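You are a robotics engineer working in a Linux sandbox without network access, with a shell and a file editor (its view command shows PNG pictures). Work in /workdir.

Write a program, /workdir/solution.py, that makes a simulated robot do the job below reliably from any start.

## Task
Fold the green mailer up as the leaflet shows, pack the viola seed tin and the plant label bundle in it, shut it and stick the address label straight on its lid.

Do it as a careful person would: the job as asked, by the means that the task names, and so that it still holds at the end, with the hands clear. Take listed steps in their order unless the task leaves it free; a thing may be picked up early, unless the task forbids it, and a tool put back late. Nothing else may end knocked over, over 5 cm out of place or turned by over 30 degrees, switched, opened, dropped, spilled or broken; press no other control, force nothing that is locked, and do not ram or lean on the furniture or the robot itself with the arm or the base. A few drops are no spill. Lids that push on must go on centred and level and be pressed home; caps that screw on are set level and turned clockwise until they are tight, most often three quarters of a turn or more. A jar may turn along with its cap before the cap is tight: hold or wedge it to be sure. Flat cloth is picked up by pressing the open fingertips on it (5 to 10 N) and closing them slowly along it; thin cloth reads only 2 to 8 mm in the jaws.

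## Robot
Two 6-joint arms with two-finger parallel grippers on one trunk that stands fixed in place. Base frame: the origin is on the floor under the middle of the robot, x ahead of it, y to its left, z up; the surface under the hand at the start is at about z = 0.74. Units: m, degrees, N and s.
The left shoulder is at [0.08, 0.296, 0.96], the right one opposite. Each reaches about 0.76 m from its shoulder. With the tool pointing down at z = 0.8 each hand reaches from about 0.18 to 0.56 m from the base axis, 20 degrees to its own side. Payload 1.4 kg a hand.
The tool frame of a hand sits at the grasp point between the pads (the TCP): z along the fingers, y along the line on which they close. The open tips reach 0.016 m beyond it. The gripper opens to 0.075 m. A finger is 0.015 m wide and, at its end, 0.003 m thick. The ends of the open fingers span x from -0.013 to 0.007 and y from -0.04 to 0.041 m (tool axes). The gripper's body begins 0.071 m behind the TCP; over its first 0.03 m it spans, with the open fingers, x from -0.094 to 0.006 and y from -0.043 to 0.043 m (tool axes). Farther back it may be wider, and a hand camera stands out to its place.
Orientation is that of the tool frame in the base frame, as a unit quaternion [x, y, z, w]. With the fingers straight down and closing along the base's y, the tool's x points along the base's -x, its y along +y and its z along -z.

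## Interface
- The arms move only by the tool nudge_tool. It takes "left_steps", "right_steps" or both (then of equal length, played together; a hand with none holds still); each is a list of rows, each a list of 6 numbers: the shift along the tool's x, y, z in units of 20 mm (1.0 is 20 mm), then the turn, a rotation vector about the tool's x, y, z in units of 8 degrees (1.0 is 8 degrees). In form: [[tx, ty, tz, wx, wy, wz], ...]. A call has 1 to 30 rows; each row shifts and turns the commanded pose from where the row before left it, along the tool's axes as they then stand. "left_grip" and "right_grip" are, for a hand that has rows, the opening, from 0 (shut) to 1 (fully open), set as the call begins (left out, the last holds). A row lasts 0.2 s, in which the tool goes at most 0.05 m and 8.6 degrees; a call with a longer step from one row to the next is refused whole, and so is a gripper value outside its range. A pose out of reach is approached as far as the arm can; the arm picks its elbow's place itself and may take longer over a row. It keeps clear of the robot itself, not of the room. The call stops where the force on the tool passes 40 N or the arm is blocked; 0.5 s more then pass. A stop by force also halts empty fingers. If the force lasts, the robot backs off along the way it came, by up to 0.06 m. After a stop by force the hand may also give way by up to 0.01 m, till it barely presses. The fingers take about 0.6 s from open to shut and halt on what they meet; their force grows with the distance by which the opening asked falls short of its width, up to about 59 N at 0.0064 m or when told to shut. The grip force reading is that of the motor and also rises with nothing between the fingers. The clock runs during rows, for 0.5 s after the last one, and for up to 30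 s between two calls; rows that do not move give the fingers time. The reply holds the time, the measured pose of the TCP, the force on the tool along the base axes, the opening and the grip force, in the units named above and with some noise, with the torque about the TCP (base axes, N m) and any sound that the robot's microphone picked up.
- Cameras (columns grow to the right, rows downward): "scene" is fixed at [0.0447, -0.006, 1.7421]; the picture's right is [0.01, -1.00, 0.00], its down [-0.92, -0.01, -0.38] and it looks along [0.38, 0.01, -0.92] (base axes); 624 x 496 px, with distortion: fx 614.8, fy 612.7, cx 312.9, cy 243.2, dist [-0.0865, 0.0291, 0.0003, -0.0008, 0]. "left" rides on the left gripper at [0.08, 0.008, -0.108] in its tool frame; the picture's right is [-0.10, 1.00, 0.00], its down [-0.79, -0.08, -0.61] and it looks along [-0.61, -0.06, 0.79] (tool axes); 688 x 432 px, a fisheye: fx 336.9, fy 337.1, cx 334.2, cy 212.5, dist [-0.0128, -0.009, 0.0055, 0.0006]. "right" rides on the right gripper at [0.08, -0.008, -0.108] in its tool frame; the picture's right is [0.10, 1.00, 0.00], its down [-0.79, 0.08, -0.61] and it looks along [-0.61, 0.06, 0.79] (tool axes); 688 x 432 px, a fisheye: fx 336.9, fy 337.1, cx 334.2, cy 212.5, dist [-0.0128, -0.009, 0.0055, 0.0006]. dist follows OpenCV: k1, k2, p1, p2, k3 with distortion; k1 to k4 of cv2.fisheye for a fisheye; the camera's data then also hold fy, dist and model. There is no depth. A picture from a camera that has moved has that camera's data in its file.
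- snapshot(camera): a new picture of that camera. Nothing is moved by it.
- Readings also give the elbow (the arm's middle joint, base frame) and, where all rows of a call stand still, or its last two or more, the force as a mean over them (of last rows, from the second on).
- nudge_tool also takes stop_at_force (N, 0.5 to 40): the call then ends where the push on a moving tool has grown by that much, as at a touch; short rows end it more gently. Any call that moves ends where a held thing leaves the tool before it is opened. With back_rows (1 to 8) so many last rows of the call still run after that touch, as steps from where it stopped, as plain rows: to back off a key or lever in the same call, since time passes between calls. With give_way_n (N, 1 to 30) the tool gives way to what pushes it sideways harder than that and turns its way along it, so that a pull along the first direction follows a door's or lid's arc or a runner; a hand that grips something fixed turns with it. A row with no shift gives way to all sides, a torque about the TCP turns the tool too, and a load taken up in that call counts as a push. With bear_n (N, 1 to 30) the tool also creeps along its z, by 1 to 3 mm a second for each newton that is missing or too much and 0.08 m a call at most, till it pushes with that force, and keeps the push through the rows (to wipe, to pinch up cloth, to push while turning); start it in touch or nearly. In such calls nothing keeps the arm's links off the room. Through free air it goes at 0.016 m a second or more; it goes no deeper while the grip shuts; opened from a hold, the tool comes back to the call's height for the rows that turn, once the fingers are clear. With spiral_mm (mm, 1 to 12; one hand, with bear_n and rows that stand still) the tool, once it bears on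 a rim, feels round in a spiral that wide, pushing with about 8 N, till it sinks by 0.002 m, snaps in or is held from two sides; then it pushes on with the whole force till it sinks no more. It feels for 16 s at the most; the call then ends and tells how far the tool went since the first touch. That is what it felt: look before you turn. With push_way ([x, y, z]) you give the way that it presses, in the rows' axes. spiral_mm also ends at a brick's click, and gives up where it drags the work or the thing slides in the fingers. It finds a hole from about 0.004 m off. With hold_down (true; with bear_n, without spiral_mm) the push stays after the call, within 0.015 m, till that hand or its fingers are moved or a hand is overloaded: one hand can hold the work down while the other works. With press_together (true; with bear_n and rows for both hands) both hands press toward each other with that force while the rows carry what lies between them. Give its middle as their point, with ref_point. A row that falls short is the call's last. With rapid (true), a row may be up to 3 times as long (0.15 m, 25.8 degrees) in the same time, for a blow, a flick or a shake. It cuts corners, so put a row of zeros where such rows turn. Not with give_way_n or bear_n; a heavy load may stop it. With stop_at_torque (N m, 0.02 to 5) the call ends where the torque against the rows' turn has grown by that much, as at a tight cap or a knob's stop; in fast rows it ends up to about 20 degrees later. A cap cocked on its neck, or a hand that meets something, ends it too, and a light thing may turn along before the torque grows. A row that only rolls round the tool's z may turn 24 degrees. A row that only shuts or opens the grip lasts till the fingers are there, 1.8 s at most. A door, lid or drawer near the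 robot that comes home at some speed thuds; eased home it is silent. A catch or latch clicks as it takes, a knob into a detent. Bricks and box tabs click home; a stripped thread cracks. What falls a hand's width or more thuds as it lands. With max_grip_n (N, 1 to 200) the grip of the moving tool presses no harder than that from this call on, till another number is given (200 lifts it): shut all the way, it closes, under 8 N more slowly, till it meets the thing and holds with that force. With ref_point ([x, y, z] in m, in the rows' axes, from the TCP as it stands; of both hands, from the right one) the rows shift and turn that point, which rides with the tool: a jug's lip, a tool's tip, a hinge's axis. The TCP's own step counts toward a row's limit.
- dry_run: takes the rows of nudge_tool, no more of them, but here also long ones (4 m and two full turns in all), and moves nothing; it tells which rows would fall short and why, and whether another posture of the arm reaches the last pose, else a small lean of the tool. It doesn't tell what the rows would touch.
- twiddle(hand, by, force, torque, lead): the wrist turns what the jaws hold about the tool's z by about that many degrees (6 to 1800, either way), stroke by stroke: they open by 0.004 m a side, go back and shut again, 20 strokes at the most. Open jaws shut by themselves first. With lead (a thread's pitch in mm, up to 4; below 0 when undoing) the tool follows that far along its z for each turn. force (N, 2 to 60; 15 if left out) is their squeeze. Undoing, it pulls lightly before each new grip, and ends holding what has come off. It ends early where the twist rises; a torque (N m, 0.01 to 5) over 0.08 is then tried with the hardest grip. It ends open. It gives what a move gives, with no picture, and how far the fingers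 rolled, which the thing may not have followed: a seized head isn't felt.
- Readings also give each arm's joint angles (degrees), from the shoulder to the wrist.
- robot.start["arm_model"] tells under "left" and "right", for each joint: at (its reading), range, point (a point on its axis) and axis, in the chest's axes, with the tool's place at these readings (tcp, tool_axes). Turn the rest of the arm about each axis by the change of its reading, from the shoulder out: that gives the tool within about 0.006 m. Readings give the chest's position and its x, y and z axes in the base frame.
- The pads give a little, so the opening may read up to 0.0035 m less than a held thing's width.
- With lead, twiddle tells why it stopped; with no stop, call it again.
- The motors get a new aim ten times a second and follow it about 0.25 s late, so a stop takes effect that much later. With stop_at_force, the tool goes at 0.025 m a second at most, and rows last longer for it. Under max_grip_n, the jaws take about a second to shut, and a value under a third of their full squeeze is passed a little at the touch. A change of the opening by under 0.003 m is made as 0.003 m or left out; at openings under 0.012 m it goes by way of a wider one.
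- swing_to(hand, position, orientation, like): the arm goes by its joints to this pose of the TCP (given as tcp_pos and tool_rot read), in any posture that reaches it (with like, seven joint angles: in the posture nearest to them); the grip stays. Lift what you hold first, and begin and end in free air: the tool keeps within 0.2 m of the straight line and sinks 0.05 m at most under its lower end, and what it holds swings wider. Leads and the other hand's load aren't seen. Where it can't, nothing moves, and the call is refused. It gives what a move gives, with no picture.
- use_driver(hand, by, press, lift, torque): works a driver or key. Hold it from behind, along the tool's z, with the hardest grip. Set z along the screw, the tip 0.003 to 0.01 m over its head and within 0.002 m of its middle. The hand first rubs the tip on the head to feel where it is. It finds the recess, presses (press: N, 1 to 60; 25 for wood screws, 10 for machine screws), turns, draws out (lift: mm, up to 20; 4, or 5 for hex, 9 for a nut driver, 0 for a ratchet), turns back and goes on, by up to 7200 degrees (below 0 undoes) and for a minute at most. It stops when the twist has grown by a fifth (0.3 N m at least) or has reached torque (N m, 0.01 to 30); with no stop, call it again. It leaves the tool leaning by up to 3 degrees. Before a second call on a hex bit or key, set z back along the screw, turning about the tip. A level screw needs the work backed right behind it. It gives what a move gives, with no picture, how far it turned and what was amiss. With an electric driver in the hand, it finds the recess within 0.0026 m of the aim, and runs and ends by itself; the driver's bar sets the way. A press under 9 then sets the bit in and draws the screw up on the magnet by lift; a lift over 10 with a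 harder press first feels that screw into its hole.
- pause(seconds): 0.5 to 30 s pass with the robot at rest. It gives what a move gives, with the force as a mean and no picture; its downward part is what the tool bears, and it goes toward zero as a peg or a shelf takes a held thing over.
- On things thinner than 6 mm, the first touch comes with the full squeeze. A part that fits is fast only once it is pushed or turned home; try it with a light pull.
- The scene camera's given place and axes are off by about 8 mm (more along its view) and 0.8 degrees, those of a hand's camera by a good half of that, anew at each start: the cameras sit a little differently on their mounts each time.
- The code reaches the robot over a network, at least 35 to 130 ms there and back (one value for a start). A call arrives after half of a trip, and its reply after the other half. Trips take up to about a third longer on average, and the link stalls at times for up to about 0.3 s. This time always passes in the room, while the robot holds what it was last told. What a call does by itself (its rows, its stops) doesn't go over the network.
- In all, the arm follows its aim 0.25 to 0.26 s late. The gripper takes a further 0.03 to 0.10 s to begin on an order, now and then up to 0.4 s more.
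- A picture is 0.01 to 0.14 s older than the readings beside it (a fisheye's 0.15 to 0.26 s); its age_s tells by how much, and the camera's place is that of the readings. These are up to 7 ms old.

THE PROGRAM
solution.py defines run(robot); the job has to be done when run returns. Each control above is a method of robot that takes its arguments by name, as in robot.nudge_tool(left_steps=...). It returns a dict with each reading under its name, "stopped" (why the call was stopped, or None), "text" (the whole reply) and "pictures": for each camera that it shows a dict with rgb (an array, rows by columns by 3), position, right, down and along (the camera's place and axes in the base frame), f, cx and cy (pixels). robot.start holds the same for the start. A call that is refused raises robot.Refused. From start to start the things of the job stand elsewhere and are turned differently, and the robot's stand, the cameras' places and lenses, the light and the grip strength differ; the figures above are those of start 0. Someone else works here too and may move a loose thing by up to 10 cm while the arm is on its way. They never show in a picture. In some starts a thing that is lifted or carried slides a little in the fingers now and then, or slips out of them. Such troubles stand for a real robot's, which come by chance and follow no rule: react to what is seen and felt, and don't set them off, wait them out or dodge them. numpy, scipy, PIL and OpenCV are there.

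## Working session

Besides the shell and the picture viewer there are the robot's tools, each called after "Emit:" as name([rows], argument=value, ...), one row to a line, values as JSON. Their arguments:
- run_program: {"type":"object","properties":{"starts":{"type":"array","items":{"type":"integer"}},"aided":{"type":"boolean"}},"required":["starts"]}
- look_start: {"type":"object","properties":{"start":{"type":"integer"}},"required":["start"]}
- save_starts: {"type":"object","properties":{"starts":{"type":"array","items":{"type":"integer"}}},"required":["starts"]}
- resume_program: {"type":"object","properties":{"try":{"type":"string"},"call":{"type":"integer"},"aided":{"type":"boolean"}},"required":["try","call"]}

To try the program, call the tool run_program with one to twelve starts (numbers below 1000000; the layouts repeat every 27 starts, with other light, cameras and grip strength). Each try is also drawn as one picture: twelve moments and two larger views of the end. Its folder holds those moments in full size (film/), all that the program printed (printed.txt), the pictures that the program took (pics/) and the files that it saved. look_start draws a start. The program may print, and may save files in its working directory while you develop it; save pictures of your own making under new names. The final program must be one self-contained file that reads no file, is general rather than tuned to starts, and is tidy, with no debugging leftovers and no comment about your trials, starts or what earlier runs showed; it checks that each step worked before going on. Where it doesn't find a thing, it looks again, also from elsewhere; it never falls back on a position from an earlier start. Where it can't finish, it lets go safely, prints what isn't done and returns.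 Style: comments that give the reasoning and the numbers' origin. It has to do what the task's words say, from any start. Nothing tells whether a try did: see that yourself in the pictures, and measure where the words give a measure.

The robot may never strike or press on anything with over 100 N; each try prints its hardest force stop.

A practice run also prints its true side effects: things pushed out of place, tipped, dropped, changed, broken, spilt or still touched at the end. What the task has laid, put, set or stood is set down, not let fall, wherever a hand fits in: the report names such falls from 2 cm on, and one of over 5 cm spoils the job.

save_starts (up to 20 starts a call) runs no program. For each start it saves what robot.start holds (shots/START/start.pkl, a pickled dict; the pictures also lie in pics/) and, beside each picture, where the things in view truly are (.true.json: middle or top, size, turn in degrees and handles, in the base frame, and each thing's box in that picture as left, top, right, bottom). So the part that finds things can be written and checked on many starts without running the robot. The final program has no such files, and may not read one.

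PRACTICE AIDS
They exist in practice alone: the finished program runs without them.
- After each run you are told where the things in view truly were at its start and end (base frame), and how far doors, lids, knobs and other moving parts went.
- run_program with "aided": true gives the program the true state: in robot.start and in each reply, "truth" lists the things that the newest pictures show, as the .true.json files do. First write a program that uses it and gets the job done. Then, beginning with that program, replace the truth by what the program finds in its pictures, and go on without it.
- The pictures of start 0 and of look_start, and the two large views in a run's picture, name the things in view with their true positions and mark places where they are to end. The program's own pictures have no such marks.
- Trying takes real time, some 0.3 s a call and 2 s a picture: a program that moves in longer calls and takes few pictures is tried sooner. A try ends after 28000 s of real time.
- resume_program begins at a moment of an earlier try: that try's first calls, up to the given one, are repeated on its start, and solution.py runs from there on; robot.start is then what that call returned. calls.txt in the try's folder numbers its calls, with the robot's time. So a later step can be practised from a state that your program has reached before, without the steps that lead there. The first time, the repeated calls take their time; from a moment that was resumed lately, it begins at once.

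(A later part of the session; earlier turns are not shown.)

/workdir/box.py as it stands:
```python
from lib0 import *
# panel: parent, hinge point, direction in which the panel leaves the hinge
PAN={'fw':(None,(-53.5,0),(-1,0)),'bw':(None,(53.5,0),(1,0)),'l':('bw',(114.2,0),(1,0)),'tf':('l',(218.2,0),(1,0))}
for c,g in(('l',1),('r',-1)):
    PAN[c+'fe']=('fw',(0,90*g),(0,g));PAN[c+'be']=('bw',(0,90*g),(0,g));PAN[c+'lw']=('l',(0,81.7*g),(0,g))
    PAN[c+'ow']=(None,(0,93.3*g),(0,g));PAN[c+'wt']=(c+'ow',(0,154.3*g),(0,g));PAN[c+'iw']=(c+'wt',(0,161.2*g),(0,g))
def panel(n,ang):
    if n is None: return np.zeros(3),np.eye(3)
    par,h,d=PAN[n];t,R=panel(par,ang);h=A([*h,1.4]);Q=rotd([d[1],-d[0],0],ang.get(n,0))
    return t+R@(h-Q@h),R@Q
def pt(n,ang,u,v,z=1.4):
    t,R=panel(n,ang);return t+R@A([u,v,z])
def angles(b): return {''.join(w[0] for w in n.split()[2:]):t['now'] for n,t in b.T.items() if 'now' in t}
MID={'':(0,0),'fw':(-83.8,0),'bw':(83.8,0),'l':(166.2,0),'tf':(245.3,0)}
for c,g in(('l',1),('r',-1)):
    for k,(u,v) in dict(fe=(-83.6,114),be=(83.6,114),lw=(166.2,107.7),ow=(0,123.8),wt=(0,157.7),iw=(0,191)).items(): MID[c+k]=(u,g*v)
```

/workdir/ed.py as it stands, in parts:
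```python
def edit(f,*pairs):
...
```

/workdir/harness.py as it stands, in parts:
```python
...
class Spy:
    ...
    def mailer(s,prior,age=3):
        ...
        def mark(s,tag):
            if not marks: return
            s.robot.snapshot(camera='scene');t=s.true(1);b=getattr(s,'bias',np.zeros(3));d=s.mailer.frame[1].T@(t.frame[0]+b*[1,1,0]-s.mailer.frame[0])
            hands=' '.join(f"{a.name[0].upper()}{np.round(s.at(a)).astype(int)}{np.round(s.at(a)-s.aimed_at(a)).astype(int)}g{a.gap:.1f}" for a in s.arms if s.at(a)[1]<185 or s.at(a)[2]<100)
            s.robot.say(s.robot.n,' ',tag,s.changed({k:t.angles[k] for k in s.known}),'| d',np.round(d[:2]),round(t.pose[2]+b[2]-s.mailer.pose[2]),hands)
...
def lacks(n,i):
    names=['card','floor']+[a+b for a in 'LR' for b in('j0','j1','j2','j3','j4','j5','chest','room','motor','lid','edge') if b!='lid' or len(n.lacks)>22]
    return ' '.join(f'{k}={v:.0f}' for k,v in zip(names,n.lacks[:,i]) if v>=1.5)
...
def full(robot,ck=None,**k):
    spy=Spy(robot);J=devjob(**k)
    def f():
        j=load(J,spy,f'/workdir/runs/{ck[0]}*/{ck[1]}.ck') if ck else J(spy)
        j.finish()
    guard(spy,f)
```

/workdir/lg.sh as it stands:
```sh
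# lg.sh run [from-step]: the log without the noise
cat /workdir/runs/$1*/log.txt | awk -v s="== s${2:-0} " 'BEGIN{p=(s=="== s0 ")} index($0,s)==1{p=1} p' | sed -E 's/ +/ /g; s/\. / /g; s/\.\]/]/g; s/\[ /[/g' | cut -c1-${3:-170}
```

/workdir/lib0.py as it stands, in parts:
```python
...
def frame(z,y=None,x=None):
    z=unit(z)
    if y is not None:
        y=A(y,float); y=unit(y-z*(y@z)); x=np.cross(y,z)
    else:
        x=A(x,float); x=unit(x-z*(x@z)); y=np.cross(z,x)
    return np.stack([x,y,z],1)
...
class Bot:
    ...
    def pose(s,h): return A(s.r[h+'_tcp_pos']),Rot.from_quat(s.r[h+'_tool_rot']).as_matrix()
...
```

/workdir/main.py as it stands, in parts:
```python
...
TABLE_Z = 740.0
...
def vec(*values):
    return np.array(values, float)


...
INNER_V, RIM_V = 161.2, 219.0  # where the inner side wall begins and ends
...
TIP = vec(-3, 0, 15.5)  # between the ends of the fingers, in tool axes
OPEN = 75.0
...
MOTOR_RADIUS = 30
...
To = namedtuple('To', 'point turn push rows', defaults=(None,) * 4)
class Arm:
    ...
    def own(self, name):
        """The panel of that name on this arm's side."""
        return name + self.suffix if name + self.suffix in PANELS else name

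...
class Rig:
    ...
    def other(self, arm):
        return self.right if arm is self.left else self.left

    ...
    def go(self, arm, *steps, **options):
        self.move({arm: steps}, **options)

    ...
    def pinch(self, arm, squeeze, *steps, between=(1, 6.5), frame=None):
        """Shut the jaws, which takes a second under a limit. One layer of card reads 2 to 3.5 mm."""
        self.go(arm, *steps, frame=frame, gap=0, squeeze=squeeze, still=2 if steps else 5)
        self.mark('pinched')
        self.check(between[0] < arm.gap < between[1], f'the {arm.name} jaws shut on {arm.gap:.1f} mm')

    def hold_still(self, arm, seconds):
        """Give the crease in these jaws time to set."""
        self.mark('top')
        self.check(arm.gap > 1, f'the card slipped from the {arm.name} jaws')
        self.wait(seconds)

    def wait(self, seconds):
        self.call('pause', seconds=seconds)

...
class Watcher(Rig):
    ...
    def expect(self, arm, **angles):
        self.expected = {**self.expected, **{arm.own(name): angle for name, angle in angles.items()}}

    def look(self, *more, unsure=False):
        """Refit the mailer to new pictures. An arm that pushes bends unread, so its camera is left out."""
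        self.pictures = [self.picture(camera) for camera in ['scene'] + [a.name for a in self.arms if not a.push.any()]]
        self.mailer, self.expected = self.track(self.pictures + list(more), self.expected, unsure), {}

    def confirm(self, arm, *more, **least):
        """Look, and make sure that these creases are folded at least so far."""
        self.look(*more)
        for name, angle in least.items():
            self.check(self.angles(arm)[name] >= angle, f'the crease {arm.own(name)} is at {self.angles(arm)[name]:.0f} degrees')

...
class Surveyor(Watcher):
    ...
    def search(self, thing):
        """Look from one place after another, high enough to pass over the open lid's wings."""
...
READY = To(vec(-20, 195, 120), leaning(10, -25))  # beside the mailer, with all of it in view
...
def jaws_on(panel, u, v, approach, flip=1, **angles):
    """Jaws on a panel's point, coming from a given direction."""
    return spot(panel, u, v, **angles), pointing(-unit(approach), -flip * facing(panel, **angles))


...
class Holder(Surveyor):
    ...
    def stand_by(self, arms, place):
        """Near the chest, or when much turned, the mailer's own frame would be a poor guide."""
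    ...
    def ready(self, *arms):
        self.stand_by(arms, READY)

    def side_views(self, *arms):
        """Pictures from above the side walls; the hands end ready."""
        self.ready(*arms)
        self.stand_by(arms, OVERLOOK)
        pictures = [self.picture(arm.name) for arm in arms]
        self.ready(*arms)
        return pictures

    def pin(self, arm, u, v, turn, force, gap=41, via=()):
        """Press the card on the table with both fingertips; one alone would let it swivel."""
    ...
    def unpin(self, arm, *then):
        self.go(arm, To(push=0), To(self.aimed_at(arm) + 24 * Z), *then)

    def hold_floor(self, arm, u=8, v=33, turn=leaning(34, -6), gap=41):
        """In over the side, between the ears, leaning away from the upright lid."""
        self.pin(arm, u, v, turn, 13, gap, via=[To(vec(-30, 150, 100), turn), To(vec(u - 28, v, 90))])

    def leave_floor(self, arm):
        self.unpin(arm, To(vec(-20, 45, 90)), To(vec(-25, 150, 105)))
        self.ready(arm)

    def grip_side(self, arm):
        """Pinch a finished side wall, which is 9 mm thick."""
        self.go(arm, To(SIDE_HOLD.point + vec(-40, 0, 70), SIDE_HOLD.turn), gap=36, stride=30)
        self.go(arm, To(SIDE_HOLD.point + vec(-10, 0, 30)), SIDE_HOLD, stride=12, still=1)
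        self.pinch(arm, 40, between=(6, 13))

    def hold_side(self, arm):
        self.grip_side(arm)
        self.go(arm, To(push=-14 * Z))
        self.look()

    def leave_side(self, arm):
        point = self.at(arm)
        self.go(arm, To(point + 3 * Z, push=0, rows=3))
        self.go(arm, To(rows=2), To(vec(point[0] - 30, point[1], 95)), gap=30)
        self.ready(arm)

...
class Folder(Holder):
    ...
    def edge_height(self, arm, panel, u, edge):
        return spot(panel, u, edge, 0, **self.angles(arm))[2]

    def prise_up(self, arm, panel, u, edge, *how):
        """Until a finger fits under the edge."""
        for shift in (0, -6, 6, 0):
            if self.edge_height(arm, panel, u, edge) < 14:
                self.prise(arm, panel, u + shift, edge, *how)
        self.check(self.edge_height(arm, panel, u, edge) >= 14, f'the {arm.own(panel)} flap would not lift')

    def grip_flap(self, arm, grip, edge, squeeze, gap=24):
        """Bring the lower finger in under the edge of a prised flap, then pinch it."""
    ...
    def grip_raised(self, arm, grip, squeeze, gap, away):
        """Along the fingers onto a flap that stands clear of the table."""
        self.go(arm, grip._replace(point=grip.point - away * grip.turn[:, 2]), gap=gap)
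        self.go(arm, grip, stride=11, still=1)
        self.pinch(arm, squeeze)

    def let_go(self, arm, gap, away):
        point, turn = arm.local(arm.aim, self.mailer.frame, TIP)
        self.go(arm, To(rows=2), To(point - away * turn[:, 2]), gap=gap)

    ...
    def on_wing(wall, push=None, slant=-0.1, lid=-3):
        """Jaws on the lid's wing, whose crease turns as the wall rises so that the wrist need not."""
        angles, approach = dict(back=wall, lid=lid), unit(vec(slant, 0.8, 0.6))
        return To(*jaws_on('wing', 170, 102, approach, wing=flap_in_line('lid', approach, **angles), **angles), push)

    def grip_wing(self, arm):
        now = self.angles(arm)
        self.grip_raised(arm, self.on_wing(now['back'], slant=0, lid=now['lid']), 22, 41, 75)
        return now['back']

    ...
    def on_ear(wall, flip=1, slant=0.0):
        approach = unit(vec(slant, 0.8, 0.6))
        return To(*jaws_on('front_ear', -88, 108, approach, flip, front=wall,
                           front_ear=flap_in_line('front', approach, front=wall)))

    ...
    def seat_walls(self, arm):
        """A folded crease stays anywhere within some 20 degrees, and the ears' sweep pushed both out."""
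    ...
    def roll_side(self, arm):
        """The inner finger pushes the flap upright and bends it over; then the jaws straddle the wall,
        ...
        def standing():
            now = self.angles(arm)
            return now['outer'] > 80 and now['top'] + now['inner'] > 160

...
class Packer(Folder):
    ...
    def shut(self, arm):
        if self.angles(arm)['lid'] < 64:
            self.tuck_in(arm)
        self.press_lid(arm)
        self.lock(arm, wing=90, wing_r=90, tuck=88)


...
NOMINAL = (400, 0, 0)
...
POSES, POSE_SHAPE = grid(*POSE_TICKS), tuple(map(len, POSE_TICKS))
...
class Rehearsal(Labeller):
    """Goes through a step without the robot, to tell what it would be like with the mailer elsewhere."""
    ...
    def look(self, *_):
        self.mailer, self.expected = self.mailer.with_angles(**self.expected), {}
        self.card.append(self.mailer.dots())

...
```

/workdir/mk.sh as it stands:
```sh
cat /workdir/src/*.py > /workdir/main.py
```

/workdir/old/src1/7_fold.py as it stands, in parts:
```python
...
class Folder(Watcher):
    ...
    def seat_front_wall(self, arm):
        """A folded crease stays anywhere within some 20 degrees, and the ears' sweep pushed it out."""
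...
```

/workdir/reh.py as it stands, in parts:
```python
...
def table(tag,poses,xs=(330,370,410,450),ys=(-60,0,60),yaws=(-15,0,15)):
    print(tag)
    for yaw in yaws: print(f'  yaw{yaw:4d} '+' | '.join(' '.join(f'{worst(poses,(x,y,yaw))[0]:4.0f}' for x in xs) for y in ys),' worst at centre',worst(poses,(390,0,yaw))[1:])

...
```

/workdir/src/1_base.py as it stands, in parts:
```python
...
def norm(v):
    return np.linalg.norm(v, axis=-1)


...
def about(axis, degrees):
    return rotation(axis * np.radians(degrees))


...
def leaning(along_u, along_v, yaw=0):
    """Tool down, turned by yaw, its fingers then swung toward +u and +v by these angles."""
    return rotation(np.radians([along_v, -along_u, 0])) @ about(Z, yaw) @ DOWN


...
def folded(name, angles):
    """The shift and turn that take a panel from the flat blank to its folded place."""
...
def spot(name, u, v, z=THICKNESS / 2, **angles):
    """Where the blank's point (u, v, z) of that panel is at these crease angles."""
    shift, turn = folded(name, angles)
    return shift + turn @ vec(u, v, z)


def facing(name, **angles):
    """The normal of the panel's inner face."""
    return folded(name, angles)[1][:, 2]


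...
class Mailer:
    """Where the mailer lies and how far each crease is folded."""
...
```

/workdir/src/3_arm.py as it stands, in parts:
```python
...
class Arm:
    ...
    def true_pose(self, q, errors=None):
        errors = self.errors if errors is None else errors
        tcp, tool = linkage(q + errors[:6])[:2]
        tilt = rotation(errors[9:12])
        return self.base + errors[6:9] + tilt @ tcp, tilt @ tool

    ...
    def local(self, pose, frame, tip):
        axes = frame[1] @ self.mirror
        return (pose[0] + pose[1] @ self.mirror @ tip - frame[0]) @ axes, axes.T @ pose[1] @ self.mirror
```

```bash
cd /workdir && cat ed.py && cat > e1.py <<'E'
from ed import edit
edit('7_fold',
('''    def grip_raised(self, arm, grip, squeeze, gap, away):
        """Along the fingers onto a flap that stands clear of the table."""
        self.go(arm, grip._replace(point=grip.point - away * grip.turn[:, 2]), gap=gap)
        self.go(arm, grip, stride=11, still=1)
        self.pinch(arm, squeeze)
''','''    def grip_raised(self, arm, grip, squeeze, gap, away, middle):
        """Along the fingers onto a flap that stands clear of the table. It need not lie in line
        with them: the jaws pass on both sides of its middle and bend it into line as they shut."""
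        _, closing, fingers = grip.turn.T
        astride = grip.point + closing * (closing @ (middle - grip.point))
        self.go(arm, To(astride - away * fingers, grip.turn), gap=gap)
        self.go(arm, To(astride), stride=11, still=1)
        self.pinch(arm, squeeze, grip._replace(rows=3))
'''),
('''    def grip_wing(self, arm):
        now = self.angles(arm)
        self.grip_raised(arm, self.on_wing(now['back'], slant=0, lid=now['lid']), 22, 41, 75)
        return now['back']
''','''    def grip_wing(self, arm, squeeze=22):
        now = self.angles(arm)
        self.grip_raised(arm, self.on_wing(now['back'], slant=0, lid=now['lid']), squeeze, 41, 75, spot('wing', 175, 118, **now))
        return now['back']
'''),
('''    def lift_front_wall(self, arm):''','''    # ------------------------------------------------------------------------ ears''',
'''    def grip_ear(self, arm, *how):
        now = self.angles(arm)
        self.grip_raised(arm, self.on_ear(now['front'], *how), 50, 38, 55, spot('front_ear', -88, 122, **now))
        return now['front']

    def lift_front_wall(self, arm):
        """By its ear. The wrist's roll ends at 104 degrees."""
        wall = self.angles(arm)['front']
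        if wall < 15:
            self.grip_flap(arm, self.on_ear(0), spot('front_ear', -85, 138, 0, **self.angles(arm)), 50)
        else:
            self.grip_ear(arm)
        self.expect(arm, front=50, front_ear=25)
        self.go(arm, *[self.on_ear(a, slant=max(0, a - 80) / 200) for a in np.linspace(wall, 104, 14)[1:]], stride=10, still=1)
        self.hold_still(arm, 0.5)
        self.go(arm, *[self.on_ear(a) for a in np.linspace(90, 56, 5)])
        self.let_go(arm, 34, 55)
        self.confirm(arm, front=35)

    def fold_front_wall(self, arm):
        """Once it is lifted, the same hold with the hand half a turn back takes the wall as far as it goes."""
        helper = self.other(arm)
        if self.angles(arm)['front'] < 15 and self.edge_height(arm, 'front_ear', -78, 138) < 14:
            self.pin(helper, -76, 108, leaning(16, -20, -90), 14, gap=26)  # in line with the thrust
            self.prise_up(arm, 'front_ear', -78, 138, 10, dict(front_ear=1), 77, 10, 2.5)
            self.unpin(helper)
        self.hold_floor(helper, 18, 40, leaning(27, 0), OPEN)
        if self.angles(arm)['front'] < 35:
            self.lift_front_wall(arm)
        wall = self.grip_ear(arm, -1, -0.15)
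        self.expect(arm, front=85, front_ear=0)
        self.go(arm, *[self.on_ear(a, -1, -0.15) for a in np.linspace(wall, 160, 14)[1:]], stride=10, still=1)
        self.hold_still(arm, 20)
        self.go(arm, *[self.on_ear(a, -1, -0.15) for a in np.linspace(160, 97, 8)[1:]])
        self.let_go(arm, 45, 60)
        self.ready(arm)
        self.leave_floor(helper)
        self.confirm(arm, *self.side_views(*self.arms), front=72)

'''),
('''    def seat_walls(self, arm):''','''    def roll_side(self, arm):''',
'''    def seat_front_wall(self, arm):
        """A folded crease stays anywhere within some 20 degrees, and the ears' sweep pushed it out."""
        def outside(wall, force=0):
            return To(spot('front', -98.5, 62, -5, front=wall), leaning(15, -20), force * X)

        start = outside(min(75, self.angles(arm)['front']) - 25)
        self.expect(arm, front=86)
        self.go(arm, To(start.point + vec(0, 30, 60), start.turn), start, outside(80, 1), outside(95, 2), gap=0, still=1)
        self.mark('seat')
        self.go(arm, To(start.point + 10 * X, push=0), To(start.point + vec(0, 40, 60)), READY)

    def seat_back_wall(self, arm):
        """By the wing, which is also bent back: the side flap has to rise in front of it."""
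        wall, lid = self.grip_wing(arm, 50), self.angles(arm)['lid']
        self.expect(arm, back=86, wing=-14)
        self.go(arm, *[self.on_wing(wall, 0, slant, lid) for slant in (0.2, 0.4, 0.6)], stride=6, still=1)
        self.hold_still(arm, 8)
        if self.other(arm).own('outer') not in self.locked:
            self.go(arm, self.on_wing(97, 1.5 * facing('back', back=97), 0.2, 4), stride=6, still=2)
            self.mark('seat')
        self.go(arm, self.on_wing(89, 0, 0.2, 4), stride=6)
        self.let_go(arm, 30, 70)
        self.ready(arm)

    def make_way(self, arm, upright):
        """The ears only lie level, under the side wall's fold, while their walls are upright.
        The side flap reaches to u = 50."""
        for _ in range(3):
            now = self.angles(arm)
            front, back = (now[wall] < upright and self.other(arm).own('outer') not in self.locked for wall in ('front', 'back'))
            wing = spot('wing', 173, 133.7, **{**now, 'back': max(now['back'], 88)})[0] < 54
            if not (front or back or wing):
                return
            if front:
                self.seat_front_wall(arm)
            if back or wing:
                self.seat_back_wall(arm)
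            self.look()
            upright = 81

    def raise_side(self, arm):
        """Curl the rim up, pinch it and stand the whole flap up, which folds the outer wall's foot."""
        def on_rim(outer, curl, force=0):
            angles = dict(outer=outer, top=curl / 2, inner=curl / 2)
            point, turn = jaws_on('inner', 0, 200, folded('inner', angles)[1][:, 1], **angles)
            return To(point, turn @ about(Y, -22), force * facing('outer', **angles))

        # The two creases at the wall's top are half as stiff as its foot's, so they take most of it.
        self.prise_up(arm, 'inner', -6, RIM_V, 22, dict(outer=0.16, top=0.42, inner=0.42), 84, 8, 2.2)
        now = self.angles(arm)
        if self.edge_height(arm, 'inner', 0, RIM_V) > 42:
            outer, curl = now['outer'], min(now['top'] + now['inner'], 110 - now['outer'])
            grip = on_rim(outer, curl)._replace(point=spot('inner', 0, 200, **now))
            self.grip_raised(arm, grip, 30, 38, 50, spot('inner', 0, 210, **now))
        else:
            outer, curl, grip = 0, 36, on_rim(0, 36)
            self.go(arm, To(vec(-8, 245, 70), grip.turn), To(vec(-8, 245, 30)), To(vec(-8, 235, 9)), To(vec(0, 203, 9), rows=3),
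                    tip=TIP - 19 * np.sign(grip.turn[2, 1]) * Y, gap=38)
            self.go(arm, grip._replace(rows=3), still=1)
            self.pinch(arm, 30)
        self.expect(arm, outer=38, top=10, inner=8, wing=now['wing'])
        self.go(arm, *[on_rim(outer + t * (88 - outer), np.interp(t, [0, 0.57, 1], [curl, 0.4 * curl, 6]), 2)
                       for t in np.linspace(0, 1, 12)[1:]], still=1)
        self.hold_still(arm, 0.5)
        self.go(arm, *[on_rim(a, 12) for a in (75, 62, 52)])
        self.let_go(arm, 50, 50)
        self.confirm(arm, outer=30)

'''),
('''        if helper.own('outer') in self.locked:
            self.hold_side(helper)
        elif self.angles(arm)['outer'] < 22:
            self.hold_floor(helper)
            if self.angles(arm)['outer'] < 10:
                self.seat_walls(arm)
        if self.angles(arm)['outer'] < 22:
            self.raise_side(arm)
        if helper.own('outer') not in self.locked:  # on the floor it would be in the way
            via = [To(vec(-25, 40, 90))] * int(helper.push.any()) + [To(vec(-25, 130, 90))]
            self.pin(helper, 0, 130, leaning(32, -12), 12, via=via)
''','''        if helper.own('outer') in self.locked:
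            self.hold_side(helper)
        else:
            self.hold_floor(helper)
        if self.angles(arm)['outer'] < 30:
            self.make_way(arm, 99)
            self.raise_side(arm)
        if self.angles(arm)['outer'] < 70:
            self.make_way(arm, 81)
        if helper.own('outer') not in self.locked:  # on the floor it would be in the way
            self.pin(helper, 0, 130, leaning(32, -12), 12, via=[To(vec(-25, 40, 90)), To(vec(-25, 130, 90))])
'''),
('''        self.grip_side(arm)
        point, turn = arm.local(arm.true_pose(arm.q), self.mailer.frame, TIP)
        self.mailer = Mailer(pose, self.mailer.angles)
        self.go(arm, To(point + 2 * Z, turn), stride=15, still=1)
        self.leave_side(arm)
''','''        self.stand_by([self.other(arm)], READY._replace(point=READY.point + norm(pose[:2] - self.mailer.pose[:2]) * Y))
        self.grip_side(arm)
        point, turn = arm.local(arm.true_pose(arm.q), self.mailer.frame, TIP)
        self.mailer = Mailer(pose, self.mailer.angles)
        self.go(arm, To(point + 2 * Z, turn), stride=15, still=1)
        self.leave_side(arm)
        self.ready(self.other(arm))
'''))
edit('4_rig',
('''        """The row to go on from, if the stop was harmless: card that only shifted in the jaws, or a
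        single jolt to the hand that holds the mailer."""
        where = re.search(r'row (\\d+) \\((left|right) hand\\): the (held thing left|force)', reason)
        if where:
            arm = getattr(self, where.group(2))
            if (arm not in moving and stops < 2) if where.group(3) == 'force' else (arm.gap > 0.8 and stops < 5):
                return int(where.group(1))
''','''        """The row to go on from, if the stop was harmless: card that only shifted in the jaws, a single
        jolt to the hand that holds the mailer, or a hand that counts as blocked by what it is meant to push."""
        where = re.search(r'row (\\d+) \\((left|right) hand\\): the (held|force|arm)', reason)
        if where:
            arm = getattr(self, where.group(2))
            harmless = {'held': arm.gap > 0.8 and stops < 5, 'force': arm not in moving and stops < 2,
                        'arm': arm.push.any() and stops < 2}
            if harmless[where.group(3)]:
                return int(where.group(1))
'''))
edit('A_job',
('''            if reaching_in:  # the motor is then at the height of the upright lid
                origin, axes = self.mailer.frame
                beside_lid = (motor - (poses * [1, 1, 0] + TABLE_Z * Z)[:, None]) @ turns @ axes.T + origin
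                lacks.append(0.5 * (15 + MOTOR_RADIUS - KDTree(card).query(beside_lid)[0].min(1)))
''','''            # Where the motor stands depends on the way to the shoulder, so it may meet the upright lid.
            beside_lid = (motor - (poses * [1, 1, 0] + TABLE_Z * Z)[:, None]) @ turns + self.mailer.frame[0]
            lacks.append(0.5 * (4 + 11 * reaching_in + MOTOR_RADIUS - standing.query(beside_lid, distance_upper_bound=50)[0].min(1)))
'''),
('''        turns = Rotation.from_euler('z', poses[:, 2:], degrees=True).as_matrix()
        for arm, notes''','''        turns, standing = Rotation.from_euler('z', poses[:, 2:], degrees=True).as_matrix(), KDTree(self.card[0])
        for arm, notes'''),
("way(self, *how, POSES[best])","way(self, *how, POSES[best])"),
("trials = [Rehearsal(self, *way, NOMINAL) for way in ways]","trials = [Rehearsal(self, *way, vec(*NOMINAL)) for way in ways]"))
E
python e1.py; sed -i "s/ if b!='lid' or len(n.lacks)>22//" harness.py; cat pl.py | head -40; grep "^==" runs/098_start5/log.txt runs/098_start3/log.txt runs/098_start2/log.txt | grep -E "s[367] "
```

```text
def edit(f,*pairs):
    "(old,new) or (from,upto,new)"
    s=open(f'/workdir/src/{f}.py').read()
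    for p in pairs:
        if len(p)==2:
            assert s.count(p[0])==1,(f,p[0],s.count(p[0]));s=s.replace(*p)
        else:
            a=s.index(p[0]);b=s.index(p[1],a) if p[1] else len(s);s=s[:a]+p[2]+s[b:]
    open(f'/workdir/src/{f}.py','w').write(s)
    import os;os.system('sh /workdir/mk.sh')
"offline planner test from the s1 checkpoints: pl.py run..."
from harness import *
import glob
from multiprocessing import Pool
class Off(Job):
    def notice(s,*a): pass
    def planned(s,n,pose,x):
        if n is None: s.out.append('>'+','.join(f'{v:.0f}' for v in pose))
        else: n.costs(pose[None],x);s.last=lacks(n,0)
    def ways_to_shift(s):
        def w(f): return lambda job,*a: f(job,*a) if isinstance(job,Rehearsal) else setattr(job,'mailer',Mailer(a[-1],job.mailer.angles))
        return [(w(f),*r) for f,*r in super().ways_to_shift()]
def simulate(f):
    j=Off.__new__(Off);j.__dict__.update(pickle.load(open(f,'rb'))[0]);j.out=[];t=time.time();p0=j.mailer.pose.round()
    for i in range(1,15):
        title,step,opts=j.steps()[i];kw={}
        if step is Job.pack: step,opts,kw=Packer.stow,[(opts[0][0],10)],dict(reaching_in=True)
        elif step is Job.label: step=Labeller.stick
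        j.out.append(f'|{i}');args=j.place_for(step,opts,**kw)
        j.out.append((args[0].name[0].upper() if len(opts)>1 else '')+(f'({j.last})' if j.last else ''))
        r=Rehearsal(j,step,*args);j.mailer=Mailer(j.mailer.pose,r.mailer.angles);j.locked=r.locked
        if step is Packer.stow:
            j.room.times_bare+=2*j.room.under(args[0],170,120);del j.room.places[args[0]]
    return f"{f.split('/')[-2][9:]} {p0} {''.join(j.out)} {time.time()-t:.0f}s"
if __name__=='__main__':
    print('\n'.join(Pool(2).map(simulate,[f for r in sys.argv[1:] for f in sorted(glob.glob(f'/workdir/runs/{r}*/s1.ck'))],1)))
runs/098_start5/log.txt:== s3 fold the front wall call 132 clock 263.7
runs/098_start5/log.txt:== s6 fold one side wall call 236 clock 544.2
runs/098_start5/log.txt:== s7 fold the other side wall call 304 clock 649.7
runs/098_start3/log.txt:== s3 fold the front wall call 125 clock 244.0
runs/098_start3/log.txt:== s6 fold one side wall call 287 clock 652.5
runs/098_start2/log.txt:== s3 fold the front wall call 121 clock 218.8
runs/098_start2/log.txt:== s6 fold one side wall call 239 clock 524.3
runs/098_start2/log.txt:== s7 fold the other side wall call 312 clock 638.2
```

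```bash
cd /workdir && cat > rs.sh <<'E'
# rs.sh run step until [troubles]: set up solution.py for a resume and print the call number
cat > /workdir/solution.py <<F
import sys;sys.path.insert(0,'/workdir')
from harness import *
def run(robot): full(robot,('$1','s$2'),until=$3,troubles=${4:-2})
F
grep -h "^== s$2 " /workdir/runs/$1*/log.txt
E
cat > fs.sh <<'E'
# fs.sh [options]: set up solution.py for full dev runs
cat > /workdir/solution.py <<F
import sys;sys.path.insert(0,'/workdir')
from harness import *
def run(robot): full(robot,${1:-troubles=2})
F
E
sh rs.sh 098_start5 7 7
```

```text
== s7 fold the other side wall call 304 clock 649.7
```

Emit:
resume_program(try="098_start5", call=304, aided=true)

```text
start 5: the program ran to its end; ended at 862 s after 112 calls; force stops 0; side effects: none; picture: runs/099_start5/film.png
truly, at the start (base frame, m): green mailer middle [0.411, 0.044, 0.741], turned -111.0 degrees; viola seed tin middle [0.37, 0.423, 0.748], turned -71.0 degrees; green mailer inside top [0.415, 0.043, 0.743], turned -111.0 degrees; plant label bundle middle [0.398, 0.319, 0.748], turned -26.0 degrees; address label middle [0.598, -0.278, 0.815], turned -110.0 degrees; green mailer right front ear middle [0.293, -0.031, 0.741], turned to -0.0 degrees (shut 90.0, open 0.0); green mailer right outer wall middle [0.366, -0.071, 0.741], turned to -0.0 degrees (shut 90.0, open 0.0); green mailer right wall top middle [0.353, -0.103, 0.741], turned to 0.0 degrees (shut 90.0, open 0.0); green mailer right inner wall middle [0.341, -0.134, 0.741], turned to 0.0 degrees (shut 90.0, open 0.0); green mailer left front ear middle [0.376, 0.18, 0.741], turned to -0.0 degrees (shut 90.0, open 0.0); green mailer front wall middle [0.333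, 0.075, 0.741], turned to 0.0 degrees (shut 90.0, open 0.0); green mailer right back ear middle [0.446, -0.092, 0.741], turned to 0.0 degrees (shut 90.0, open 0.0); green mailer left wall top middle [0.469, 0.191, 0.741], turned to 0.0 degrees (shut 90.0, open 0.0); green mailer left outer wall middle [0.456, 0.159, 0.741], turned to -0.0 degrees (shut 90.0, open 0.0); green mailer left inner wall middle [0.481, 0.222, 0.741], turned to 0.0 degrees (shut 90.0, open 0.0); green mailer back wall middle [0.489, 0.013, 0.741], turned to -0.0 degrees (shut 90.0, open 0.0)
truly, at the end (base frame, m): green mailer middle [0.451, -0.069, 0.741], turned -72.0 degrees; viola seed tin middle [0.37, 0.423, 0.748], turned -71.0 degrees; green mailer inside top [0.455, -0.068, 0.743], turned -72.0 degrees; plant label bundle middle [0.398, 0.319, 0.748], turned -26.0 degrees; address label middle [0.598, -0.278, 0.815], turned -110.0 degrees; green mailer left lid wing middle [0.468, 0.046, 0.855], turned to -5.4 degrees (shut 90.0, open 0.0); green mailer left wall top middle [0.424, 0.016, 0.803], turned to 80.2 degrees (shut 90.0, open 0.0); green mailer right lid wing middle [0.531, -0.153, 0.855], turned to -1.4 degrees (shut 90.0, open 0.0); green mailer right wall top middle [0.479, -0.155, 0.803], turned to 84.3 degrees (shut 90.0, open 0.0); green mailer left outer wall middle [0.423, 0.02, 0.772], turned to 89.6 degrees (shut 90.0, open 0.0); green mailer right outer wall middle [0.48, -0.158, 0.772], turned to 89.6 degrees (shut 90.0, open 0.0); green mailer left inner wall middle [0.425, 0.013, 0.774], turned to 99.0 degrees (shut 90.0, open 0.0); green mailer right inner wall middle [0.478, -0.152, 0.773], turned to 95.0 degrees (shut 90.0, open 0.0); green mailer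 left back ear middle [0.453, 0.026, 0.771], turned to 89.5 degrees (shut 90.0, open 0.0); green mailer right back ear middle [0.508, -0.146, 0.771], turned to 89.5 degrees (shut 90.0, open 0.0); label feeder middle [0.636, -0.292, 0.777], turned -110.0 degrees
truly, parts that move: green mailer right front ear turns from 90 (shut) to 0 (open) degrees: -0 at the start, -30.7 to 157 on the way, 89.5 at the end; green mailer right outer wall turns from 90 (shut) to 0 (open) degrees: -0 at the start, -12.2 to 90.5 on the way, 89.6 at the end; green mailer right wall top turns from 90 (shut) to 0 (open) degrees: 0 at the start, -0.1 to 89 on the way, 84.3 at the end; green mailer right inner wall turns from 90 (shut) to 0 (open) degrees: 0 at the start, -0.1 to 108.1 on the way, 95 at the end; green mailer left front ear turns from 90 (shut) to 0 (open) degrees: -0 at the start, -31.5 to 155.9 on the way, 89.5 at the end; green mailer front wall turns from 90 (shut) to 0 (open) degrees: 0 at the start, 0 to 147.8 on the way, 89 at the end; green mailer right back ear turns from 90 (shut) to 0 (open) degrees: 0 at the start, -27.8 to 166.3 on the way, 89.5 at the end; green mailer left wall top turns from 90 (shut) to 0 (open) degrees: 0 at the start, 0 to 99.4 on the way, 80.2 at the end
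```

```bash
cd /workdir && sh lg.sh 099 0 150
```

```text
== s7 fold the other side wall call 304 clock 0
 plan [427 26 -14] Lj2=42 Lj3=26 Lj5=5
 plan -> [450 -75 20]
309 pinched lfe=93 | d [-2 2] 0 R[-15 90 29][0 1 -1]g8.8
317 LOOK [448 -76 19] lfe=97
321 pinched | d [-0 -0] 0 R[-14 90 31][1 1 1]g8.8
324 LOOK [449 -77 19] fw=91 l=4 lbe=102
328 pinched lbe=95 lfe=93 fw=88 llw=-3 | d [0 1] 0 L[51 103 118][0 1 0]g2.0 R[-15 89 28][0 1 -2]g8.8
330 top llw=-38 | d [0 1] 0 L[65 100 119][3 2 0]g2.0 R[-15 89 28][0 1 -2]g8.8
336 LOOK [450 -77 19] fw=91 bw=90 lfe=99 lbe=103 llw=-6
340 pinched lbe=95 lfe=93 fw=88 | d [1 1] 0 L[51 102 117][2 0 0]g2.0 R[-15 89 28][1 1 -2]g8.8
342 top llw=-38 | d [1 1] 0 L[64 100 118][4 2 0]g2.0 R[-15 89 28][2 1 -2]g8.8
348 LOOK [452 -76 19] fw=91 lfe=100 lbe=103 llw=-5
352 pinched lbe=95 lfe=93 fw=88 | d [1 2] 0 L[51 101 117][1 -1 -1]g2.0 R[-15 89 28][3 1 -2]g8.8
354 top llw=-38 | d [1 2] 0 L[65 99 118][3 2 -1]g2.0 R[-15 89 28][3 1 -2]g8.8
360 LOOK [453 -76 19] fw=92 lfe=100 lbe=103 llw=-6
367 edge9 lbe=95 lfe=92 fw=88 | d [1 2] 0 L[6 184 13][-2 0 -1]g75.1 R[-15 86 28][4 -2 -2]g8.8
370 prised lwt=38 low=20 liw=16 | d [1 1] 0 L[7 133 85][-1 0 -5]g75.1 R[-15 87 28][4 -1 -2]g8.8
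373 LOOK [456 -75 19] fw=92 lfe=101 lbe=102 low=4 lwt=11 liw=4
377 pinched lwt=23 lfe=92 fw=88 low=1 liw=11 | d [-1 1] 0 L[4 192 28][4 0 1]g2.4 R[-17 88 27][4 -1 -3]g8.8
379 top lbe=95 lwt=12 low=77 liw=0 | d [0 -3] -1 L[5 96 120][5 4 13]g2.4 R[-17 90 27][5 1 -3]g9.2
384 LOOK [458 -76 19] fw=92 l=7 lfe=103 lbe=101 low=38 liw=7 POSE [3 -2.3 0.3]
388 pinched lbe=95 lwt=14 fw=89 liw=3 | d [-0 3] -1 L[52 101 117][1 -1 -1]g2.0 R[-18 85 27][5 -1 -3]g8.8
390 top llw=-38 | d [-0 4] -1 L[65 101 115][3 4 -4]g2.0 R[-18 85 27][5 -2 -3]g8.8
396 LOOK [458 -77 17] fw=91 lbe=102 llw=-5 liw=7 POSE [1.1 -3.8 0.1]
399 arc lbe=95 lwt=99 lfe=92 fw=88 low=90 liw=24 | d [0 5] 0 L[5 94 41][2 4 -9]g49.3 R[-16 84 27][5 -2 -3]g8.8
402 down liw=49 | d [0 5] 0 L[4 79 22][5 2 5]g35.7 R[-16 84 27][5 -2 -3]g8.8
404 squeezed lbe=90 lwt=76 lfe=90 liw=104 | d [1 4] 0 L[7 92 24][7 2 9]g8.5 R[-16 85 26][6 -1 -4]g8.8
 ! 406 heard: click, click
407 10 lwt=80 liw=100 | d [1 4] 0 L[6 94 21][6 4 7]g9.2 R[-15 85 26][6 -1 -4]g8.8
416 LOOK [459 -74 18] fw=91 tf=5 rlw=1
```

```bash
cd /workdir && cat > e1.py <<'E'
from ed import edit
edit('7_fold',
('''    def seat_back_wall(self, arm):''','''    def raise_side(self, arm):''',
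'''    def seat_back_wall(self, arm):
        """By the wing, and a little short of upright, which keeps the wing out of the side flap's way."""
        now = self.angles(arm)
        self.grip_wing(arm, 50)
        if now['wing'] > 8:
            self.expect(arm, wing=-4)
            self.go(arm, *[self.on_wing(now['back'], 0, slant, now['lid']) for slant in (0.25, 0.5, 0.65)], stride=6, still=1)
            self.hold_still(arm, 8)
        self.expect(arm, back=83)
        self.go(arm, self.on_wing(91, facing('back', back=91), 0.1, 4), stride=6, still=2)
        self.mark('seat')
        self.go(arm, self.on_wing(83, 0, 0.1, 5), stride=6)
        self.let_go(arm, 30, 70)
        self.ready(arm)

    def push_lid_back(self, arm):
        """Once a side wall holds the back wall, a push on the wing bends both it and the lid backward."""
        now = self.angles(arm)

        def before(share, force, off=4):
            angles = dict(back=88, lid=now['lid'] - share * (now['lid'] + 22), wing=now['wing'] - share * (now['wing'] + 25))
            return To(spot('wing', 170, 116, THICKNESS + off, **angles), leaning(28, -22), -force * facing('wing', **angles))

        start = before(0, 0, 20)
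        self.go(arm, To(start.point + vec(-15, 25, 55), start.turn), start, gap=0)
        self.expect(arm, lid=-2, wing=-6)
        self.go(arm, *[before(share, 5 * share) for share in np.linspace(0.2, 1, 5)], still=1)
        self.mark('lid')
        self.wait(8)
        self.go(arm, before(0.5, 0), To(vec(20, 135, 130)), READY)

    def make_way(self, arm):
        """The ears only lie level, under the side wall's fold, while their walls are near upright.
        And the side flap, which reaches to u = 50, has to rise in front of the wing."""
        for _ in range(3):
            now, fixed = self.angles(arm), self.other(arm).own('outer') in self.locked
            in_the_way = spot('wing', 173, 133.7, **now)[0] < 54
            needs = [(self.seat_front_wall, now['front'] < 84 and not fixed),
                     (self.seat_back_wall, (now['back'] < 80 or in_the_way) and not fixed),
                     (self.push_lid_back, in_the_way and fixed)]
            if not any(needed for _, needed in needs):
                return
            for remedy, needed in needs:
                if needed:
                    remedy(arm)
            self.look()

'''),
('''            self.make_way(arm, 99)
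''','''            self.make_way(arm)
'''),
('''            self.make_way(arm, 81)
''','''            self.make_way(arm)
'''))
edit('A_job',
('''        return [('find everything\'''','''        prised = [(arm,) for arm in self.arms if self.mailer and self.angles(arm)['wing'] > 12]  # the overfold flattens it again
        return [('find everything\''''),
("Job.overfold_back_wall, left + right)","Job.overfold_back_wall, prised or left + right)"),
("Job.lift_back_wall, left + right)","Job.lift_back_wall, prised or left + right)"))
E
python e1.py; sh rs.sh 098_start2 6 7
```

```text
== s6 fold one side wall call 239 clock 524.3
```

Emit:
resume_program(try="098_start2", call=239, aided=true)

```text
start 2: the program ran to its end; ended at 826 s after 204 calls; force stops 0; side effects: none; picture: runs/100_start2/film.png
truly, at the start (base frame, m): green mailer middle [0.365, -0.032, 0.741], turned -77.0 degrees; viola seed tin middle [0.429, 0.368, 0.748], turned -160.0 degrees; green mailer inside top [0.369, -0.031, 0.743], turned -77.0 degrees; plant label bundle middle [0.458, 0.235, 0.748], turned 170.0 degrees; address label middle [0.461, -0.362, 0.815], turned -71.0 degrees; green mailer right front ear middle [0.311, -0.161, 0.741], turned to -0.0 degrees (shut 90.0, open 0.0); green mailer front wall middle [0.284, -0.051, 0.741], turned to 0.0 degrees (shut 90.0, open 0.0); green mailer right outer wall middle [0.394, -0.152, 0.741], turned to -0.0 degrees (shut 90.0, open 0.0); green mailer right wall top middle [0.402, -0.185, 0.741], turned to 0.0 degrees (shut 90.0, open 0.0); green mailer right inner wall middle [0.409, -0.218, 0.741], turned to 0.0 degrees (shut 90.0, open 0.0); green mailer right back ear middle [0.472, -0.123,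 0.741], turned to 0.0 degrees (shut 90.0, open 0.0); green mailer back wall middle [0.447, -0.012, 0.741], turned to -0.0 degrees (shut 90.0, open 0.0); green mailer left inner wall middle [0.321, 0.154, 0.741], turned to 0.0 degrees (shut 90.0, open 0.0); green mailer left wall top middle [0.329, 0.122, 0.741], turned to 0.0 degrees (shut 90.0, open 0.0); green mailer left front ear middle [0.259, 0.06, 0.741], turned to -0.0 degrees (shut 90.0, open 0.0); green mailer left outer wall middle [0.337, 0.089, 0.741], turned to -0.0 degrees (shut 90.0, open 0.0)
truly, at the end (base frame, m): green mailer middle [0.389, 0.043, 0.741], turned -94.0 degrees; viola seed tin middle [0.429, 0.368, 0.748], turned -160.0 degrees; green mailer inside top [0.393, 0.043, 0.743], turned -94.0 degrees; plant label bundle middle [0.458, 0.235, 0.748], turned 170.0 degrees; address label middle [0.461, -0.362, 0.815], turned -71.0 degrees; green mailer right lid wing middle [0.442, -0.065, 0.855], turned to -7.0 degrees (shut 90.0, open 0.0); green mailer left lid wing middle [0.455, 0.143, 0.855], turned to -3.9 degrees (shut 90.0, open 0.0); green mailer right wall top middle [0.383, -0.047, 0.803], turned to 80.3 degrees (shut 90.0, open 0.0); green mailer left wall top middle [0.396, 0.133, 0.803], turned to 82.6 degrees (shut 90.0, open 0.0); green mailer right outer wall middle [0.383, -0.05, 0.772], turned to 89.6 degrees (shut 90.0, open 0.0); green mailer left outer wall middle [0.396, 0.137, 0.772], turned to 89.6 degrees (shut 90.0, open 0.0); green mailer right inner wall middle [0.383, -0.043, 0.774], turned to 98.9 degrees (shut 90.0, open 0.0); green mailer left inner wall middle [0.395, 0.13, 0.773], turned to 96.6 degrees (shut 90.0, open 0.0); green mailer right back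 ear middle [0.414, -0.049, 0.771], turned to 89.5 degrees (shut 90.0, open 0.0); green mailer left back ear middle [0.426, 0.131, 0.771], turned to 89.5 degrees (shut 90.0, open 0.0); green mailer lid middle [0.446, 0.039, 0.854], turned to -1.6 degrees (shut 90.0, open 0.0)
truly, parts that move: green mailer right front ear turns from 90 (shut) to 0 (open) degrees: -0 at the start, -26.7 to 159.4 on the way, 89.5 at the end; green mailer front wall turns from 90 (shut) to 0 (open) degrees: 0 at the start, 0 to 145.9 on the way, 89.1 at the end; green mailer right outer wall turns from 90 (shut) to 0 (open) degrees: -0 at the start, -0.7 to 90.6 on the way, 89.6 at the end; green mailer right wall top turns from 90 (shut) to 0 (open) degrees: 0 at the start, -0.4 to 99 on the way, 80.3 at the end; green mailer right inner wall turns from 90 (shut) to 0 (open) degrees: 0 at the start, -1.1 to 110.5 on the way, 98.9 at the end; green mailer right back ear turns from 90 (shut) to 0 (open) degrees: 0 at the start, -26 to 164.7 on the way, 89.5 at the end; green mailer back wall turns from 90 (shut) to 0 (open) degrees: -0 at the start, -0 to 94.1 on the way, 89 at the end; green mailer left inner wall turns from 90 (shut) to 0 (open) degrees: 0 at the start, -0.5 to 112.8 on the way, 96.6 at the end
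310 While trying to fold one side wall: the left wall sprang open again.
```

```bash
cd /workdir && sh lg.sh 100 0 150
```

```text
== s6 fold one side wall call 239 clock 0
243 LOOK [412 -33 -1] lwt=-0 ERR lbe=107(98)
245 seat rbe=99 bw=68 lbe=98 fw=93 | d [1 1] -1 L[-58 64 47][-2 2 0]g0.0 R[3 32 4][-3 -2 1]g40.4
250 pinched llw=13 fw=87 | d [2 1] -1 L[90 103 110][0 2 -1]g2.1 R[4 32 4][-3 -3 1]g40.4
252 seat llw=-8 bw=92 l=3 | d [3 1] -1 L[54 104 115][3 3 -3]g2.1 R[4 32 4][-3 -3 1]g40.4
257 LOOK [415 -34 -3] fw=91 bw=85 l=6 lbe=106 rbe=102 llw=-3 ERR lbe=106(98)
264 edge9 rbe=99 lbe=98 fw=87 liw=-0 | d [-0 2] 0 L[3 185 14][-5 1 0]g75.0 R[2 28 5][-2 -5 2]g40.7
267 prised lwt=35 liw=19 low=22 | d [-0 2] 0 L[4 132 86][-5 0 -4]g75.0 R[3 30 5][-1 -3 2]g40.4
270 LOOK [416 -32 -2] fw=91 lbe=106 rbe=102 low=6 lwt=11 liw=6 ERR lbe=106(98)
274 pinched rbe=99 lwt=18 lbe=98 fw=87 liw=12 | d [-2 1] 0 L[-4 191 29][-4 -1 2]g2.3 R[2 32 5][-1 -3 2]g40.5
276 top lwt=8 liw=1 low=86 | d [-1 1] 0 L[-3 92 105][-3 0 -3]g2.3 R[2 31 5][-1 -4 2]g40.4
281 LOOK [418 -33 -2] fw=91 lbe=104 rbe=102 low=41 lwt=14
286 LOOK [419 -32 -2] rbe=99
289 arc lwt=82 lbe=98 liw=40 low=91 | d [-2 1] 0 L[3 95 45][-1 5 -5]g50.0 R[-1 130 6][0 -1 3]g40.1
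292 down lfe=91 lwt=91 lbe=90 fw=87 liw=57 | d [-2 2] 0 L[3 76 24][4 -1 6]g36.1 R[-1 130 6][0 -1 3]g40.1
294 squeezed lwt=69 liw=111 | d [-2 1] 0 L[5 91 24][5 1 9]g8.6 R[0 130 6][1 0 3]g40.1
297 10 | d [-2 1] 0 L[4 92 23][4 2 9]g8.6 R[0 130 6][1 0 3]g40.1
299 16 | d [-2 1] 0 L[3 94 21][3 4 7]g8.6 R[0 130 6][1 0 3]g40.1
301 22 | d [-2 1] 0 L[-1 96 15][-1 6 1]g8.6 R[0 130 6][1 0 3]g40.1
310 LOOK [418 -33 -2] lfe=97 lbe=104 low=51 lwt=62 liw=52 ERR lwt=62(50) liw=52(65)
310 TROUBLE While trying to fold one side wall: the left wall sprang open again.
323 LOOK [419 -34 -2] lbe=112 lwt=66 rwt=5 liw=48 ERR lfe=97(89) lbe=112(87) lwt=66(50) liw=48(65)
327 LOOK [420 -33 -1] ERR lfe=96(89) lbe=112(87) lwt=67(50) liw=47(65)
332 LOOK [422 -33 -1] rfe=100 row=-3 ERR lwt=67(50) liw=47(65)
335 arc rwt=1 rfe=96 lfe=89 lwt=52 lbe=137 row=-0 liw=64 low=72 | d [-2 2] 0 L[4 91 50][1 1 1]g49.9 R[-1 130 6][1 0 3]g41.1
 ! 336 stopped in row 4 (left hand): the held thing left the tool; the commanded pose is now the measured one
339 down lwt=60 lbe=90 liw=95 low=88 | d [-0 -2] 0 L[-4 75 18][-4 -2 0]g34.2 R[1 129 6][3 -1 3]g41.1
341 squeezed lwt=67 liw=113 | d [0 -2] 0 L[-2 88 17][-2 -2 2]g8.4 R[1 129 6][3 -1 3]g41.1
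344 10 | d [0 -2] 0 L[-3 90 14][-3 0 0]g9.0 R[1 129 6][3 -1 3]g41.1
346 16 | d [0 -2] 0 L[-4 91 9][-4 1 -5]g9.2 R[1 129 6][3 -1 3]g41.1
348 22 lwt=72 liw=108 | d [0 -2] 0 L[-7 94 3][-7 4 -11]g9.0 R[1 129 6][3 -1 3]g41.1
357 LOOK [423 -37 -1] bw=88 lfe=96 rfe=101 lbe=111 row=-3 lwt=68 rwt=6 liw=114
 ! 360 heard: click, click
361 press12 rwt=1 rfe=95 lfe=90 lwt=82 lbe=90 row=-0 liw=98 | d [-1 2] 0 L[-12 87 62][-4 -1 -1]g0.0 R[0 125 6][4 -1 3]g41.1
363 press20 lwt=85 liw=95 | d [-1 2] 0 L[-15 92 56][-7 4 -7]g0.0 R[1 125 6][4 -1 3]g41.1
370 LOOK [423 -37 -1] fw=91 rfe=99 lwt=82 rwt=5 liw=98
== s7 fold the other side wall call 370 clock 722.0
 plan [423 -37 -1] Rroom=13
 plan -> [400 45 -4]
375 pinched rfe=95 fw=88 | d [-3 -4] -1 L[-14 86 31][1 -3 1]g8.9
385 LOOK [391 42 -5] fw=91 rfe=98 POSE [3.5 -1.7 -0.1]
389 pinched rwt=1 rlw=-0 fw=88 | d [-3 -3] -1 L[-13 87 32][2 -2 2]g8.9
392 LOOK [393 37 -6] fw=91 rwt=4 POSE [4.5 -2.3 -0.3]
395 lid rlw=-18 bw=83 l=-15 fw=88 | d [-3 2] 1 L[-19 95 29][0 1 -1]g8.8 R[91 112 112][4 -3 3]g0.0
399 LOOK [396 37 -5] fw=91 bw=87 l=-1 rlw=-6 POSE [4.1 -2.3 -0.2]
406 edge9 rwt=-0 rfe=95 fw=88 | d [-4 3] 0 L[-19 92 29][0 -3 -1]g8.9 R[6 182 14][-3 -1 0]g75.0
409 prised rwt=36 riw=16 row=22 | d [-4 4] 1 L[-18 94 29][1 -1 -1]g8.9 R[6 130 89][-2 -2 -1]g75.0
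412 LOOK [397 38 -4] fw=91 rbe=103 row=4 rwt=12 riw=3 POSE [4.4 -2.4 0.1]
416 pinched rwt=20 riw=10 rbe=98 fw=88 | d [-4 1] 0 L[-18 93 29][1 -1 -1]g8.9 R[2 191 29][2 -1 3]g2.3
418 top rwt=8 riw=-1 row=86 | d [-4 2] 0 L[-17 93 29][1 -2 -1]g8.8 R[1 91 110][1 -2 2]g2.3
423 LOOK [399 40 -4] fw=91 rbe=101 row=42 rwt=11 riw=5 POSE [5.4 1.1 0.3]
426 arc rwt=97 riw=21 rbe=98 row=91 fw=88 | d [-5 -2] 0 L[-18 89 29][2 -3 -1]g9.0 R[3 96 44][0 6 -6]g49.8
429 down riw=48 rbe=94 | d [-5 -3] 0 L[-18 89 29][2 -3 -1]g9.0 R[4 79 24][4 2 7]g36.0
431 squeezed rwt=70 riw=110 rfe=90 rbe=90 | d [-4 -1] 0 L[-18 90 29][2 -2 -1]g8.9 R[6 91 25][6 1 10]g8.5
 ! 433 heard: click, click
434 10 rwt=80 riw=100 | d [-4 -1] 0 L[-18 90 29][2 -2 -1]g9.0 R[4 91 21][4 1 7]g9.2
443 LOOK [393 39 -5] fw=92 POSE [3.5 -1.4 0.2]
```

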